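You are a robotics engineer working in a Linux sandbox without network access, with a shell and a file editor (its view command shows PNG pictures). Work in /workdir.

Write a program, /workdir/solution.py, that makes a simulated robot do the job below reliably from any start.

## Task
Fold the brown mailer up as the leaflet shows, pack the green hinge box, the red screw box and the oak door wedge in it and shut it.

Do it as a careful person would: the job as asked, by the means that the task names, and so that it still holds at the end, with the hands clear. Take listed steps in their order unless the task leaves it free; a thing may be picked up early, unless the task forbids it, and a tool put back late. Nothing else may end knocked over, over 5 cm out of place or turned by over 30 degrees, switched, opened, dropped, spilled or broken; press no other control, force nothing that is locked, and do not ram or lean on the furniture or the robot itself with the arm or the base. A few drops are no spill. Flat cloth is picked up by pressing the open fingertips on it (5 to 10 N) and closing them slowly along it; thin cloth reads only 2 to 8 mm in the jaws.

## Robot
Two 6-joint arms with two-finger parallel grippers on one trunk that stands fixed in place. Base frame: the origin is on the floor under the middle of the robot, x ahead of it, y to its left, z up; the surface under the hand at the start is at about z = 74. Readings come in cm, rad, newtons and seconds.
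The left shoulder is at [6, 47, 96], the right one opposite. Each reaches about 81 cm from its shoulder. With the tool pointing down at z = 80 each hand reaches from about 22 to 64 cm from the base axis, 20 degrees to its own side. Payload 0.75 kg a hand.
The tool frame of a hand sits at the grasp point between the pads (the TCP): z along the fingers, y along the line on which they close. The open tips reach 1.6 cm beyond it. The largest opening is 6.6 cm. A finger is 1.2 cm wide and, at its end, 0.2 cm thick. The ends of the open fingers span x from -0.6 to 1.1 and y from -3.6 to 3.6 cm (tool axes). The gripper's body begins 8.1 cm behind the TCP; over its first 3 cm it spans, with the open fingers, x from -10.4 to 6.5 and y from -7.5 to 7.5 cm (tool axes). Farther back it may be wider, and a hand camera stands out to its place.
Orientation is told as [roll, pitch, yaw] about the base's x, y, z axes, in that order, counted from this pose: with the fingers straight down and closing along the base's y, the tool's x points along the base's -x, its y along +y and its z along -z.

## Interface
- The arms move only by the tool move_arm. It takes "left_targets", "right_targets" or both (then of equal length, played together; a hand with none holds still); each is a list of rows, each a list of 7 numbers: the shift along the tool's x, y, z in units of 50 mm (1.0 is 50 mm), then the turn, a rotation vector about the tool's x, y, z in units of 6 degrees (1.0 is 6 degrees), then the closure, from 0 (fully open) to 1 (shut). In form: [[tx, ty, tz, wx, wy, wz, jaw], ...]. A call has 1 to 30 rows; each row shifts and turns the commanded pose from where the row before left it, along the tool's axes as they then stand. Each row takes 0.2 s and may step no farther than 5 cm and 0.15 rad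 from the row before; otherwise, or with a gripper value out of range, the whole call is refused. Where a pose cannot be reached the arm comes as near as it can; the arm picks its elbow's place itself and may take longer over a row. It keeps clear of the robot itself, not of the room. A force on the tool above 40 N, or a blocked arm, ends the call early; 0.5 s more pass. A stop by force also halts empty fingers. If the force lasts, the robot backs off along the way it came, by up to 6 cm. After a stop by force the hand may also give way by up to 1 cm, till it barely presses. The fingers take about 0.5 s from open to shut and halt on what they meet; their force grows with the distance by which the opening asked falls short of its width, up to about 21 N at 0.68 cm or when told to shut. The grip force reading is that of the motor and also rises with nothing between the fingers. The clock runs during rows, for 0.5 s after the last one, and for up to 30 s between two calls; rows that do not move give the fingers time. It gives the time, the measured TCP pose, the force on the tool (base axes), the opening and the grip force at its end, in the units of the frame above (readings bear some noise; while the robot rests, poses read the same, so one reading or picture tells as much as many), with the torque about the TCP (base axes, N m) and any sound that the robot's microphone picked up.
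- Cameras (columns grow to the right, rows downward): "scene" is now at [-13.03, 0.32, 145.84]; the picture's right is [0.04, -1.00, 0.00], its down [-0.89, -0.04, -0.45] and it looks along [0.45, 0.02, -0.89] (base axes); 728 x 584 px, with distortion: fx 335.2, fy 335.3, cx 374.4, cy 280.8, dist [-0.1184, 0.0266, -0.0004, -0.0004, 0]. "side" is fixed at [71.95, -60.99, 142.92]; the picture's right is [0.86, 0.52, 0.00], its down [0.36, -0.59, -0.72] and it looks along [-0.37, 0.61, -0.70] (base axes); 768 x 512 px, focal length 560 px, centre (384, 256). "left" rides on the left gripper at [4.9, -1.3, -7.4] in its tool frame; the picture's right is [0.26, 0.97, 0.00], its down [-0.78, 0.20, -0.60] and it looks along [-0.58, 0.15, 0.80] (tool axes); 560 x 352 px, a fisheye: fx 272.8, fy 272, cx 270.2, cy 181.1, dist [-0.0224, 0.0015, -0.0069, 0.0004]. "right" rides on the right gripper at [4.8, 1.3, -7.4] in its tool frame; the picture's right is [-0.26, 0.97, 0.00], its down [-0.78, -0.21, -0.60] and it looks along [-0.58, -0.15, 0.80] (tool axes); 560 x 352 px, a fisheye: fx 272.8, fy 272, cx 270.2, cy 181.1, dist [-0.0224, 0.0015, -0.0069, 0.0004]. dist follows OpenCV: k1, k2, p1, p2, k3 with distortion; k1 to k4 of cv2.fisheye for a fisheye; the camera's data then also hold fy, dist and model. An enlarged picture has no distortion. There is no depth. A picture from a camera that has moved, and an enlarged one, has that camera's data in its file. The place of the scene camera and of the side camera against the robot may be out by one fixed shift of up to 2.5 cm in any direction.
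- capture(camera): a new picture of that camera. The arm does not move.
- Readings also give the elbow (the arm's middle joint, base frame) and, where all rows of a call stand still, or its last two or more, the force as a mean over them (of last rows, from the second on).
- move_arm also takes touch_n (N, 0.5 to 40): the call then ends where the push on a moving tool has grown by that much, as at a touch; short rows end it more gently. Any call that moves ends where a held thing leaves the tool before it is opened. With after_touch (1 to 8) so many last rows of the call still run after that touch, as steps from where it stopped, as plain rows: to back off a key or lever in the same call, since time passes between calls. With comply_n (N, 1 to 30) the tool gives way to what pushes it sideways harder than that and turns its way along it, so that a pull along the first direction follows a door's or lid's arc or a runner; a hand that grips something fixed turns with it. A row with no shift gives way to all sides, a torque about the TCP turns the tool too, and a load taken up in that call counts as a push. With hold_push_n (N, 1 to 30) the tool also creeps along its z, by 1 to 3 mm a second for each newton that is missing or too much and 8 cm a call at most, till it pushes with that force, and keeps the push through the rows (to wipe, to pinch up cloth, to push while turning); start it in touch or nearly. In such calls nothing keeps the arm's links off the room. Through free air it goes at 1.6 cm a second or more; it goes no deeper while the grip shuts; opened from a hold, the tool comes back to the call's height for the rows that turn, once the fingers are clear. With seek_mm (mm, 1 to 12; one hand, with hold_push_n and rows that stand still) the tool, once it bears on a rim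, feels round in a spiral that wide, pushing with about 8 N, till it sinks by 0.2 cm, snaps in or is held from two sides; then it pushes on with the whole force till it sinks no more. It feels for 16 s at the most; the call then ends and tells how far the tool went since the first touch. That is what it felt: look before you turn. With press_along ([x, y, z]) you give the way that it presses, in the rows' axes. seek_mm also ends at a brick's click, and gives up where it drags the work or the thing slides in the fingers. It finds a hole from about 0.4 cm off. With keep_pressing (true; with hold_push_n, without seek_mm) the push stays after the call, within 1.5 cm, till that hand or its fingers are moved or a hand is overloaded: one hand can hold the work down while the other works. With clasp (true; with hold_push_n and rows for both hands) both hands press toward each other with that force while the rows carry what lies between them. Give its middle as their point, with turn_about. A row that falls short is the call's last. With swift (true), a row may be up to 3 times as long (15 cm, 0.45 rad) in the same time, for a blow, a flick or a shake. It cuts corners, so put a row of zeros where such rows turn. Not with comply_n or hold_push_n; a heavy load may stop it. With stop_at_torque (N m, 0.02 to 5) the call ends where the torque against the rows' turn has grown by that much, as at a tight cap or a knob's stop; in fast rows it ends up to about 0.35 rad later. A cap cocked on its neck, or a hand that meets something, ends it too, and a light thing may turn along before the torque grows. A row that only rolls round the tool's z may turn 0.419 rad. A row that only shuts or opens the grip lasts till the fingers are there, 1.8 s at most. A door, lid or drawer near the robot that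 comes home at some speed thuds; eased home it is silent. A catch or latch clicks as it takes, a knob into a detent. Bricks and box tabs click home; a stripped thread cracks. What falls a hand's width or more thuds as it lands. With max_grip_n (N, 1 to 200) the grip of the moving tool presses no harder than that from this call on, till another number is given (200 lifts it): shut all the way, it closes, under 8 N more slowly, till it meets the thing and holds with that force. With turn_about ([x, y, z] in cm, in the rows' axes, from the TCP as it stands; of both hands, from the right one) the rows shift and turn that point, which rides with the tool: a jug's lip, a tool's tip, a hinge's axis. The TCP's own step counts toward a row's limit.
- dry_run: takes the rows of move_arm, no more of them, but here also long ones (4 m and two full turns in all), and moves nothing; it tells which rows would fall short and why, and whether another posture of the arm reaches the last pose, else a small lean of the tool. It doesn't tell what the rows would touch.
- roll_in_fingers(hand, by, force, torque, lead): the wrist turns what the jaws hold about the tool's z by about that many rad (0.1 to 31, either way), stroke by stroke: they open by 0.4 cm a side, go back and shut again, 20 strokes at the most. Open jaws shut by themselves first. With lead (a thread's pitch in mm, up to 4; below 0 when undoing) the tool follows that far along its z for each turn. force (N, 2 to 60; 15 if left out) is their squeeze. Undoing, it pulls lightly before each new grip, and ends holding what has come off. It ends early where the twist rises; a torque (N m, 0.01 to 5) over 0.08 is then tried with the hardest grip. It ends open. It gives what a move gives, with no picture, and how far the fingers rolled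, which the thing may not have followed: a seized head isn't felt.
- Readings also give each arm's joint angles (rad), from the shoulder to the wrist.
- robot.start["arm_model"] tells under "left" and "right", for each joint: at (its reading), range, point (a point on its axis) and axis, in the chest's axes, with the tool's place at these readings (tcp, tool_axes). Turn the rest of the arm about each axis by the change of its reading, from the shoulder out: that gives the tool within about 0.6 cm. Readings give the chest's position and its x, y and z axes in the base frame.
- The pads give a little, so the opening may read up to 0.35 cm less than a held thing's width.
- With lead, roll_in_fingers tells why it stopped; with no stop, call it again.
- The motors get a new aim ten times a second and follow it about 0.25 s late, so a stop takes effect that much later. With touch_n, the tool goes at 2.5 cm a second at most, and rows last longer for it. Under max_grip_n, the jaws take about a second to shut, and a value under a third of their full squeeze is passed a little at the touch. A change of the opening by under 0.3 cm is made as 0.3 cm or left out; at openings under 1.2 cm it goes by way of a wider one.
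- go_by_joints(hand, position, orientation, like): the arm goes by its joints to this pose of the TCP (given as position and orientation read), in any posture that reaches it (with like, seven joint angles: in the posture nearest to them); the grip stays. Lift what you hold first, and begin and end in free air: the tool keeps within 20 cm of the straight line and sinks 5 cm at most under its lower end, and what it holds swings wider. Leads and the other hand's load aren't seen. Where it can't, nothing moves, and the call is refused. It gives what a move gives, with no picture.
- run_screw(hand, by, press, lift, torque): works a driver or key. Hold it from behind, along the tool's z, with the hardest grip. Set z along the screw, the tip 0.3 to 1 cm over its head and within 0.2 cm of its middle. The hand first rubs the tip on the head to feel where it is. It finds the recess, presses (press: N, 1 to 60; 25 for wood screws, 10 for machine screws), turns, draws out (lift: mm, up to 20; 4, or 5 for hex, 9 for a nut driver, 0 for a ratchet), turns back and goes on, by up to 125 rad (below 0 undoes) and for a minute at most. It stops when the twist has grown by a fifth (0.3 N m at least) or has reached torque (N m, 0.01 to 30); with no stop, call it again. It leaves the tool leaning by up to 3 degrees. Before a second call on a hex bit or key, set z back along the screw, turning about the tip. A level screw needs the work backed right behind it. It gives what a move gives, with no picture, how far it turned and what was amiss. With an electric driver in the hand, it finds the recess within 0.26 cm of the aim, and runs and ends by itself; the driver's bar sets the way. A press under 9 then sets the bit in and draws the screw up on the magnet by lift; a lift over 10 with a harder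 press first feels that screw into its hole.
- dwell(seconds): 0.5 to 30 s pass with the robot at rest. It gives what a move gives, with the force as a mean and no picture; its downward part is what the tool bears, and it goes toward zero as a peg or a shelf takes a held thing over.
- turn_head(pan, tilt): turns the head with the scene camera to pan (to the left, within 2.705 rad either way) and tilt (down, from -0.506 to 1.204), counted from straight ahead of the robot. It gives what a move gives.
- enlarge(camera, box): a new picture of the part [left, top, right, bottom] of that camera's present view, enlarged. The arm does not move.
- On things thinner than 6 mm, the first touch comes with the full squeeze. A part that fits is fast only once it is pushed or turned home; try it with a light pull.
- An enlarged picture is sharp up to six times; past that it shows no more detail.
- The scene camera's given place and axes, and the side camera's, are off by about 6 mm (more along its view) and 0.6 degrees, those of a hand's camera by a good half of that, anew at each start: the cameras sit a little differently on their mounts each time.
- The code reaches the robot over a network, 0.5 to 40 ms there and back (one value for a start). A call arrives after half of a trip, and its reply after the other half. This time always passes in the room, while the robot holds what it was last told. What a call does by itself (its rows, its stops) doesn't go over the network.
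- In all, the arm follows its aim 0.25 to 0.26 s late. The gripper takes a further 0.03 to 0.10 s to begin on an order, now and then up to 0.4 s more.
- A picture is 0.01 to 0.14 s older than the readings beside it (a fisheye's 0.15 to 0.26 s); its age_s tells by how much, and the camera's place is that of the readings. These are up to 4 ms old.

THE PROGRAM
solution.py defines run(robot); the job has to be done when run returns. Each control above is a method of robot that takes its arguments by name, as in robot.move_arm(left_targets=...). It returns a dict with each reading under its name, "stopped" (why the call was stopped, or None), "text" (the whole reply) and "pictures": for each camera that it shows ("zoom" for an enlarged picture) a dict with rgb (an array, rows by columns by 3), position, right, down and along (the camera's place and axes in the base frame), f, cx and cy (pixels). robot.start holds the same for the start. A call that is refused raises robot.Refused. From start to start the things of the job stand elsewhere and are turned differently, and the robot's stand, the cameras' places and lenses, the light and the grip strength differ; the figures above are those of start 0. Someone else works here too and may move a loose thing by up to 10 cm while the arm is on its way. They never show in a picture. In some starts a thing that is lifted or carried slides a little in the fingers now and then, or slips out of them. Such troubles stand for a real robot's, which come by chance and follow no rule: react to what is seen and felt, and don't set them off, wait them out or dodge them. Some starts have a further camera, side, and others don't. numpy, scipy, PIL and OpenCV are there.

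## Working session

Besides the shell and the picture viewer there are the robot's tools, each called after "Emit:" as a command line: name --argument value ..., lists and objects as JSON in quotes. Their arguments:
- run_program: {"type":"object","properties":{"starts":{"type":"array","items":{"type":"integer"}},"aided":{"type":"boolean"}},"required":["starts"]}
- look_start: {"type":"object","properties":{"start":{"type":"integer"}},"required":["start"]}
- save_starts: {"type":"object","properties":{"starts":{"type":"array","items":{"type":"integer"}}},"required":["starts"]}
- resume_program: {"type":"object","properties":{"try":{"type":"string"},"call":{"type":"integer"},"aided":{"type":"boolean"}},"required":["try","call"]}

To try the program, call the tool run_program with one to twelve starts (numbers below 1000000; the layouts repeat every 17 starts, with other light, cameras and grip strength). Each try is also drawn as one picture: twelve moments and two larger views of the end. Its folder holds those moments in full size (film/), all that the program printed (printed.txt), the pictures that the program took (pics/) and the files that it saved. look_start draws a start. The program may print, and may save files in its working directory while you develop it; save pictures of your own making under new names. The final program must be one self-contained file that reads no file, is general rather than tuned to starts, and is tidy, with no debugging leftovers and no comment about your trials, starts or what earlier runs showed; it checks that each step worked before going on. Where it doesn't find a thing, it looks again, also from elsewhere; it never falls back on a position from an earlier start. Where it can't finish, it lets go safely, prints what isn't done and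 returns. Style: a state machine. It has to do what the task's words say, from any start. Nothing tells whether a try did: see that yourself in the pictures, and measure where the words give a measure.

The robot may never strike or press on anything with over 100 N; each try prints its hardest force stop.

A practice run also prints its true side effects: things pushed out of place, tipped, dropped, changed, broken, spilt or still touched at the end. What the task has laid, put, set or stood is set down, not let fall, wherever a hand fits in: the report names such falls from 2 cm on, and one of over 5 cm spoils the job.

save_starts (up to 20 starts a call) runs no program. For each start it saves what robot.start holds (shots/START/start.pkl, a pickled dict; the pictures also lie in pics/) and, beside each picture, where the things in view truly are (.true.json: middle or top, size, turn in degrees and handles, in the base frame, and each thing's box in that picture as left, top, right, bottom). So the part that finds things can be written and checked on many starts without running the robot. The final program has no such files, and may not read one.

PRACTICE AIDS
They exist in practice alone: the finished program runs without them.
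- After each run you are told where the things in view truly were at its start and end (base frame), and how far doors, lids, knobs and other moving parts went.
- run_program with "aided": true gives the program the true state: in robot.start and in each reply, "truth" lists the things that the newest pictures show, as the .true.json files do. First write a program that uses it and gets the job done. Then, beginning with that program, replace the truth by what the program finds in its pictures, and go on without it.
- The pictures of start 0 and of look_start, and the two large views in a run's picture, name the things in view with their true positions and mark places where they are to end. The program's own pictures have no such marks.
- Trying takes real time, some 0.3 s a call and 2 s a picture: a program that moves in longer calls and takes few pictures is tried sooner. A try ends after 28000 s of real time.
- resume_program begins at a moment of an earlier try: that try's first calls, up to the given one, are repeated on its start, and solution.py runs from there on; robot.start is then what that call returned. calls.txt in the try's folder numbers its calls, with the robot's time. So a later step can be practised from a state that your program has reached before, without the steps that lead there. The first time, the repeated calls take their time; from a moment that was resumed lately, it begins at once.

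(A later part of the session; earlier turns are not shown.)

View /workdir/v/a.png

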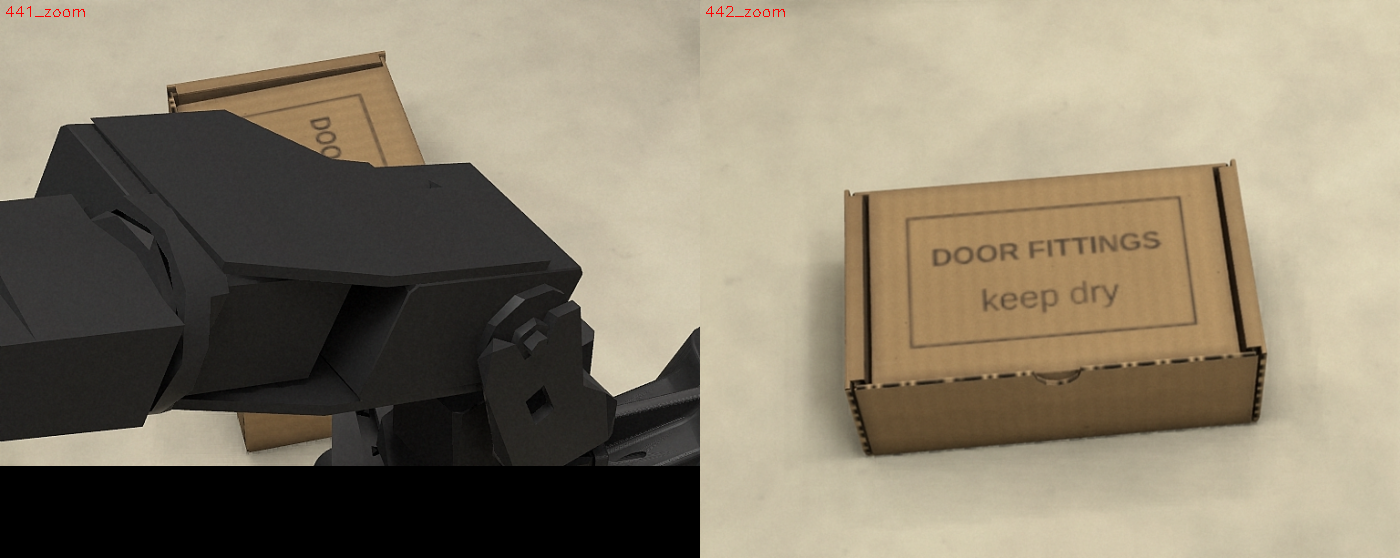

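```bash
cd /workdir; ls; wc -l src/* *.py
```

```text
__pycache__
an1.py
an2.py
an3.py
an4.py
an5.py
an6.py
an7.py
an8.py
cal18.pkl
cal4.pkl
cal6.pkl
calposes.pkl
cam.py
crop.py
dev.py
ex_ear.py
ex_lid.py
ex_side.py
fit0.py
geo0.py
harness.py
mont.py
pics
rp.sh
runs
shots
solution.py
src
srch.py
start0
t1.py
t2.py
t3.py
v
   85 src/p0_head.py
  208 src/p1_arm.py
   90 src/p2_card.py
  140 src/p3_room.py
   15 an1.py
   16 an2.py
   27 an3.py
   16 an4.py
   11 an5.py
   17 an6.py
   41 an7.py
   20 an8.py
   16 cam.py
    8 crop.py
  193 dev.py
   21 ex_ear.py
   39 ex_lid.py
  106 ex_side.py
   46 fit0.py
   18 geo0.py
  182 harness.py
   17 mont.py
   16 solution.py
   15 srch.py
    6 t1.py
   27 t2.py
    9 t3.py
 1405 total
```

```bash
cd /workdir; cat src/p0_head.py src/p1_arm.py src/p2_card.py
```

```text
"""Fold a roll-end mailer, pack three things in it and shut it, with two arms.

Lengths are in cm, forces in N, angles in degrees unless they are joint angles.
The mailer's own frame has its origin under the middle of its floor, X along
its long side, Y toward the lid and z up from the table.
"""
import heapq
import re
from collections import namedtuple

import cv2
import numpy as np
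from scipy.ndimage import map_coordinates
from scipy.optimize import least_squares
from scipy.spatial import cKDTree
from scipy.spatial.transform import Rotation

LEFT, RIGHT = "left", "right"
HANDS = (LEFT, RIGHT)
OTHER = {LEFT: RIGHT, RIGHT: LEFT}
SIGN = {LEFT: -1, RIGHT: 1}
TABLE_Z = 74.0


class Trouble(Exception):
    """A step did not come out as it should."""


# --------------------------------------------------------------------------
# Geometry
# --------------------------------------------------------------------------

def vec(*values):
    return np.array(values, float)


def unit(v):
    return np.asarray(v, float) / np.linalg.norm(v)


def sin(degrees):
    return np.sin(np.radians(degrees))


def cos(degrees):
    return np.cos(np.radians(degrees))


def wrap(degrees, period=360):
    return (degrees + period / 2) % period - period / 2


def rot(rotvec):
    """Rotation matrix of a rotation vector in radians."""
    angle = np.linalg.norm(rotvec)
    if angle < 1e-12:
        return np.eye(3)
    x, y, z = np.asarray(rotvec, float) / angle
    cross = np.array([[0, -z, y], [z, 0, -x], [-y, x, 0]])
    return np.eye(3) + np.sin(angle) * cross + (1 - np.cos(angle)) * cross @ cross


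def unrot(matrix):
    return Rotation.from_matrix(matrix).as_rotvec()


def about_x(degrees):
    return rot([np.radians(degrees), 0, 0])


def about_y(degrees):
    return rot([0, np.radians(degrees), 0])


def about_z(degrees):
    return rot([0, 0, np.radians(degrees)])


def aim(azimuth, pitch, roll=0):
    """Tool axes for fingers that point along an azimuth and down by a pitch.

    With no roll the jaws close along a level line.
    """
    level = np.array([[0, 0, 1], [0, 1, 0], [-1, 0, 0]], float)
    return about_z(azimuth) @ about_y(pitch) @ level @ about_z(roll)
# --------------------------------------------------------------------------
# Arms
# --------------------------------------------------------------------------

JOINTS = [0, 1, 3, 4, 5, 6]
FULL_GAP = 6.59
TIP = 1.6
JOINT_SLACK = vec(3, 12, 9, 4, 4, 7) / 1000       # rad that friction leaves undone
JOINT_STIFFNESS = vec(75, 220, 150, 25, 100, 15)  # N m per rad
USUAL_POSTURE = vec(0.8, 0.5, 1.6, 0, 0.9, 0)
NO_PUSH = np.zeros(3)

# Where the TCP is to be, the opening of the jaws and the force that the tool is to exert.
Way = namedtuple("Way", "p R gap push")


class Arm:
    """One arm's kinematics, its calibration and what it was last told."""

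    def __init__(self, name, start):
        model, chest = start["arm_model"][name], np.array(start["chest position"])
        self.name = name
        self.q_zero = np.array(model["at"])[JOINTS]
        self.points = np.array(model["point"])[JOINTS] + chest
        self.axes = np.array([unit(model["axis"][j]) for j in JOINTS])
        self.limits = np.array(model["range"])[JOINTS]
        self.tcp = np.array(model["tcp"]) + chest
        self.tool = Rotation.from_matrix(np.array(model["tool_axes"]).T).as_matrix()
        self.offset, self.gain, self.shift = np.zeros(6), np.zeros(6), np.zeros(3)
        self.gap = FULL_GAP
        self.read(start)
        self.restart()

    def read(self, reply):
        name = self.name
        self.q_read = np.array(reply[name + "_joint angles"])[JOINTS]
        turn = Rotation.from_euler("xyz", reply[name + "_orientation"]).as_matrix()
        self.pose_read = np.array(reply[name + "_position"]), turn @ np.diag([-1.0, 1, -1])
        self.width = reply[name + "_grip_width"]
        self.force = np.array(reply[name + "_contact_force"])

    def restart(self):
        """Take the measured pose as the commanded one, as the robot does after a stop."""
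        self.command = self.pose_read
        self.q = self.true_joints(self.q_read)
        self.slack, self.give = np.zeros(6), np.zeros(6)
        self.push = NO_PUSH

    def true_joints(self, q):
        return q + self.offset + self.gain * (q - USUAL_POSTURE)

    def read_joints(self, q):
        return (q - self.offset + self.gain * USUAL_POSTURE) / (1 + self.gain)

    def chain(self, q):
        """TCP, tool axes, Jacobian and joint places by the robot's own model."""
        turn, shift, axes, places = np.eye(3), np.zeros(3), [], []
        for axis, point, angle in zip(self.axes, self.points, q - self.q_zero):
            axes.append(turn @ axis)
            places.append(turn @ point + shift)
            step = rot(axis * angle)
            shift, turn = shift + turn @ (point - step @ point), turn @ step
        p, axes, places = turn @ self.tcp + shift, np.array(axes), np.array(places)
        return p, turn @ self.tool, np.vstack([np.cross(axes, p - places).T, axes.T]), places

    def pose(self, q=None):
        """The true pose of the TCP at the given joint angles, or as it stands."""
        p, R = self.chain(self.true_joints(self.q_read) if q is None else q)[:2]
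        return p + self.shift, R

    def solve(self, way, q, rounds=30):
        """Joint angles near q that reach a way point, or None."""
        weight = vec(1, 1, 1, 20, 20, 20)
        low, high = self.limits.T + self.offset + vec(0.02, -0.02)[:, None]
        for _ in range(rounds):
            p, R, jacobian, _ = self.chain(q)
            miss = np.r_[way.p - self.shift - p, unrot(way.R @ R.T)] * weight
            if np.abs(miss).max() < 3e-3:
                break
            jacobian = jacobian * weight[:, None]
            step = np.linalg.solve(jacobian.T @ jacobian + 0.05 * np.eye(6), jacobian.T @ miss)
            q = np.clip(q + step * min(1, 0.4 / np.abs(step).max()), low, high)
        return q if np.linalg.norm(miss) < 0.1 else None

    def posture(self, way):
        """Joint angles for a way point with the wrist bent the usual way, or None."""
        found = []
        for roll in (0, 1.4, -1.4):
            for spin in (0, 2, -2):
                q = self.solve(way, vec(0.8, 0.4, 1.7, roll, 0.9, spin), 50)
                if q is not None and q[4] > 0.1:
                    found.append(q)
            if found:
                return min(found, key=lambda q: abs(q[3]))
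        return None

    def line(self, ways, step, turn_step):
        """Joint angles, opening and push along straight lines through way points."""
        last, q, out = Way(*self.pose(self.q), self.gap, self.push), self.q, []
        for way in ways:
            turn = unrot(way.R @ last.R.T)
            count = max(1, int(np.ceil(max(np.linalg.norm(way.p - last.p) / step,
                                           np.linalg.norm(turn) / turn_step))))
            for part in np.arange(1, count + 1) / count:
                q = self.solve(Way(last.p + (way.p - last.p) * part, rot(turn * part) @ last.R, 0, 0), q)
                if q is None:
                    raise Trouble(f"the {self.name} hand cannot reach {np.round(way.p)}")
                out.append((q, last.gap + (way.gap - last.gap) * part, last.push + (way.push - last.push) * part))
            last = way
        return out

    def swing(self, postures, gap):
        """The same along straight lines in joint space."""
        out, last = [], self.q
        for goal in postures:
            count = max(1, int(np.abs(goal - last).max() / 0.14))
            while True:
                qs = np.linspace(last, goal, count + 1)
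                poses = [self.pose(q) for q in qs]
                if all(np.linalg.norm(a[0] - b[0]) < 3.8 and np.linalg.norm(unrot(a[1] @ b[1].T)) < 0.12
                       for a, b in zip(poses, poses[1:])):
                    break
                count += 1 + count // 6
            out += [(q, gap, NO_PUSH) for q in qs[1:]]
            last = goal
        return out

    def rows(self, q, gap, push, last):
        """Rows of move_arm that bring the true joints to q, allowing for friction and the push."""
        give = self.chain(q)[2][:3].T @ push / 100 / JOINT_STIFFNESS
        self.slack = np.clip(self.slack + 2 * (q + give - self.q - self.give), -JOINT_SLACK, JOINT_SLACK)
        self.q, self.push, self.give = q, push, give
        if last or abs(gap - self.gap) > 0.35:
            self.gap = gap
        p, R = self.chain(self.read_joints(q) + self.slack + give)[:2]
        p0, R0 = self.command
        shift, turn = R0.T @ (p - p0), unrot(R0.T @ R)
        self.command = p, R
        count = int(max(np.linalg.norm(shift) / 4.9, np.linalg.norm(turn) / 0.148)) + 1
        closure = float(np.clip(1 - self.gap / FULL_GAP, 0, 1))
        return [[*(rot(-turn * k / count) @ shift / count / 5).tolist(),
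                 *(np.degrees(turn) / count / 6).tolist(), closure] for k in range(count)]


class Body:
    """Both arms and the cameras."""

    def __init__(self, robot):
        self.robot = robot
        self.arms = {hand: Arm(hand, robot.start) for hand in HANDS}

    def note(self, reply):
        for arm in self.arms.values():
            if arm.name + "_joint angles" in reply:
                arm.read(reply)
        return reply

    def play(self, paths, carrying=False, **options):
        """Play joint paths of one or both arms together; a stop is trouble.

        Card slides off a finger as it folds, which ends a call too; then the rest is played.
        """
        length = max(len(path) for path in paths.values())
        rows, steps = {hand: [] for hand in paths}, []
        for k in range(length):
            new = {hand: self.arms[hand].rows(*path[min(k, len(path) - 1)], k >= len(path) - 1)
                   for hand, path in paths.items()}
            count = max(len(part) for part in new.values())
            steps += [k] * count
            for hand, part in new.items():
                rows[hand] += part + [[0.0] * 6 + part[-1][6:]] * (count - len(part))
        for k in range(0, len(steps), 30):
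            reply = self.note(self.robot.move_arm(**{h + "_targets": r[k:k + 30] for h, r in rows.items()}, **options))
            stop = reply["stopped"]
            short = [hand for hand in paths if any(hand in key and "reach" in key for key in reply)]
            if not stop and not short:
                continue
            rest = {hand: [(arm.q, arm.gap, arm.push)] for hand, arm in self.arms.items()}
            for hand in HANDS if stop else paths:
                self.arms[hand].restart()
            if carrying or "left the tool" not in (stop or ""):
                raise Trouble(stop or f"the {short[0]} hand fell short")
            row = re.search(r"row (\d+)", stop)
            done = steps[min(k + (int(row[1]) if row else 30), len(steps) - 1)]
            return self.play(rest | {hand: path[min(done, len(path) - 1):] for hand, path in paths.items()}, **options)

    def move(self, ways, step=2.0, turn_step=0.1, **options):
        """Move hands along straight lines; ways holds a list of way points for each hand."""
        self.play({hand: self.arms[hand].line(points, step, turn_step) for hand, points in ways.items()}, **options)

    def swing(self, ways):
        """Move hands through free air by their joints."""
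        paths = {}
        for hand, points in ways.items():
            postures = [self.arms[hand].posture(way) for way in points]
            if any(q is None for q in postures):
                raise Trouble(f"the {hand} arm has no posture for the next step")
            paths[hand] = self.arms[hand].swing(postures, points[-1].gap)
        self.play(paths)

    def grip(self, hand, gap, **options):
        arm = self.arms[hand]
        self.play({hand: [(arm.q, gap, arm.push)] * 2}, **options)

    def picture(self, camera, box=None):
        if box is None:
            return self.note(self.robot.capture(camera=camera))["pictures"][camera]
        return self.note(self.robot.enlarge(camera=camera, box=[int(v) for v in box]))["pictures"]["zoom"]
# --------------------------------------------------------------------------
# The mailer
# --------------------------------------------------------------------------

CARD = 0.3
FLOOR_X, FLOOR_Y = 9.58, 5.65
EAR_X, RIDGE_X, INNER_X, STRIP_X = 9.23, 15.89, 16.57, 22.4
LID_Y, TUCK_Y, END_Y = 11.94, 22.9, 28.45
WING_X, WING_END = 8.43, 13.6
WALL = 6.28

# A panel of the flat blank: the panel it hangs on, a point and the axis of its crease, and its outline.
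Panel = namedtuple("Panel", "parent point axis outline")


def make_panels():
    def flip(outline, x, y):
        return [(u * x, v * y) for u, v in outline]

    def whole(half):
        return half + flip(half, -1, 1)[::-1]

    ear = [(EAR_X, 5.95), (14.0, 5.95), (14.26, 6.25), (14.26, 10.1), (11.85, 11.47), (EAR_X, 11.68)]
    wing = [(WING_X, 12.1), (9.6, 12.25), (11, 13.15), (12.3, 14.6), (WING_END, 16.5), (WING_END, 20.1), (WING_X, 22.1)]
    inner = [(INNER_X, 5.35), (STRIP_X, 5.1), (STRIP_X, 3.98), (22.65, 3.85), (22.65, 2.0), (STRIP_X, 1.87)]
    panels = {
        "floor": (None, (0, 0), (0, 0), whole([(FLOOR_X, -FLOOR_Y), (FLOOR_X, FLOOR_Y)])),
        "front wall": ("floor", (0, -FLOOR_Y), (-1, 0),
                       whole([(EAR_X, -FLOOR_Y), (EAR_X, -11.9), (1.05, -11.9), (0.85, -11.25), (0.4, -10.9)])),
        "back wall": ("floor", (0, FLOOR_Y), (1, 0), whole([(EAR_X, FLOOR_Y), (EAR_X, LID_Y)])),
        "lid": ("back wall", (0, LID_Y), (1, 0), whole([(WING_X, LID_Y), (WING_X, TUCK_Y)])),
        "tuck flap": ("lid", (0, TUCK_Y), (1, 0),
                      whole([(7.9, TUCK_Y), (7.9, 26.4), (7.65, 27.4), (6.9, 28.15), (5.9, END_Y)])),
    }
    for hand, s in SIGN.items():
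        for name, parent, x, outline in (
                ("front ear", "front wall", EAR_X, flip(ear, 1, -1)),
                ("back ear", "back wall", EAR_X, ear),
                ("lid wing", "lid", WING_X, wing),
                ("outer wall", "floor", FLOOR_X, [(FLOOR_X, -5.75), (RIDGE_X, -5.75), (RIDGE_X, 5.75), (FLOOR_X, 5.75)]),
                ("wall top", f"{hand} outer wall", RIDGE_X,
                 [(RIDGE_X, -5.37), (INNER_X, -5.35), (INNER_X, 5.35), (RIDGE_X, 5.37)]),
                ("inner wall", f"{hand} wall top", INNER_X, inner + flip(inner, 1, -1)[::-1])):
            panels[f"{hand} {name}"] = (parent, (s * x, 0), (0, -s), flip(outline, s, 1))
    return {name: Panel(parent, vec(*point, CARD / 2), vec(*axis, 0), np.c_[outline, np.full(len(outline), CARD / 2)])
            for name, (parent, point, axis, outline) in panels.items()}


PANELS = make_panels()


class Mailer:
    """Where the mailer lies and how far its creases are folded."""

    def __init__(self, x, y, yaw, folds=None):
        self.x, self.y, self.yaw = x, y, yaw
        self.folds = {name: 0.0 for name in PANELS if name != "floor"} | dict(folds or {})
        self.origin, self.axes = vec(x, y, TABLE_Z), about_z(yaw)

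    def frames(self):
        """For each panel, the turn and shift that take it from the flat blank to the base frame."""
        out = {"floor": (self.axes, self.origin)}
        for name, panel in PANELS.items():
            if panel.parent:
                turn, shift = out[panel.parent]
                fold = rot(panel.axis * np.radians(self.folds[name]))
                out[name] = turn @ fold, shift + turn @ (panel.point - fold @ panel.point)
        return out

    def outlines(self):
        return {name: PANELS[name].outline @ turn.T + shift for name, (turn, shift) in self.frames().items()}

    def way(self, hand, tip, axes, gap=0.0, finger=None, push=(0, 0, 0)):
        """A way point from where the fingertips are to be, in the mailer's frame.

        It is written for the right hand and mirrored for the left one. With finger (a direction)
        the tip is that of the finger on that side, else the middle between both.
        """
        mirror = np.diag([SIGN[hand], 1.0, 1.0])
        side = 0 if finger is None else np.sign(axes[:, 1] @ finger)
        tcp = np.array(tip, float) - axes @ vec(0, side * gap / 2, TIP)
        turn = self.axes @ mirror
        return Way(self.origin + turn @ tcp, turn @ axes @ np.diag([1.0, SIGN[hand], 1.0]), gap, turn @ np.array(push, float))

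    def tip(self, arm, finger=None):
        """Where an arm's fingertips are, in the same terms."""
        p, R = arm.pose()
        back = np.diag([SIGN[arm.name], 1.0, 1.0]) @ self.axes.T
        side = 0 if finger is None else np.sign((back @ R[:, 1]) @ finger)
        return back @ (p + R @ vec(0, side * arm.width / 2, TIP) - self.origin)
```

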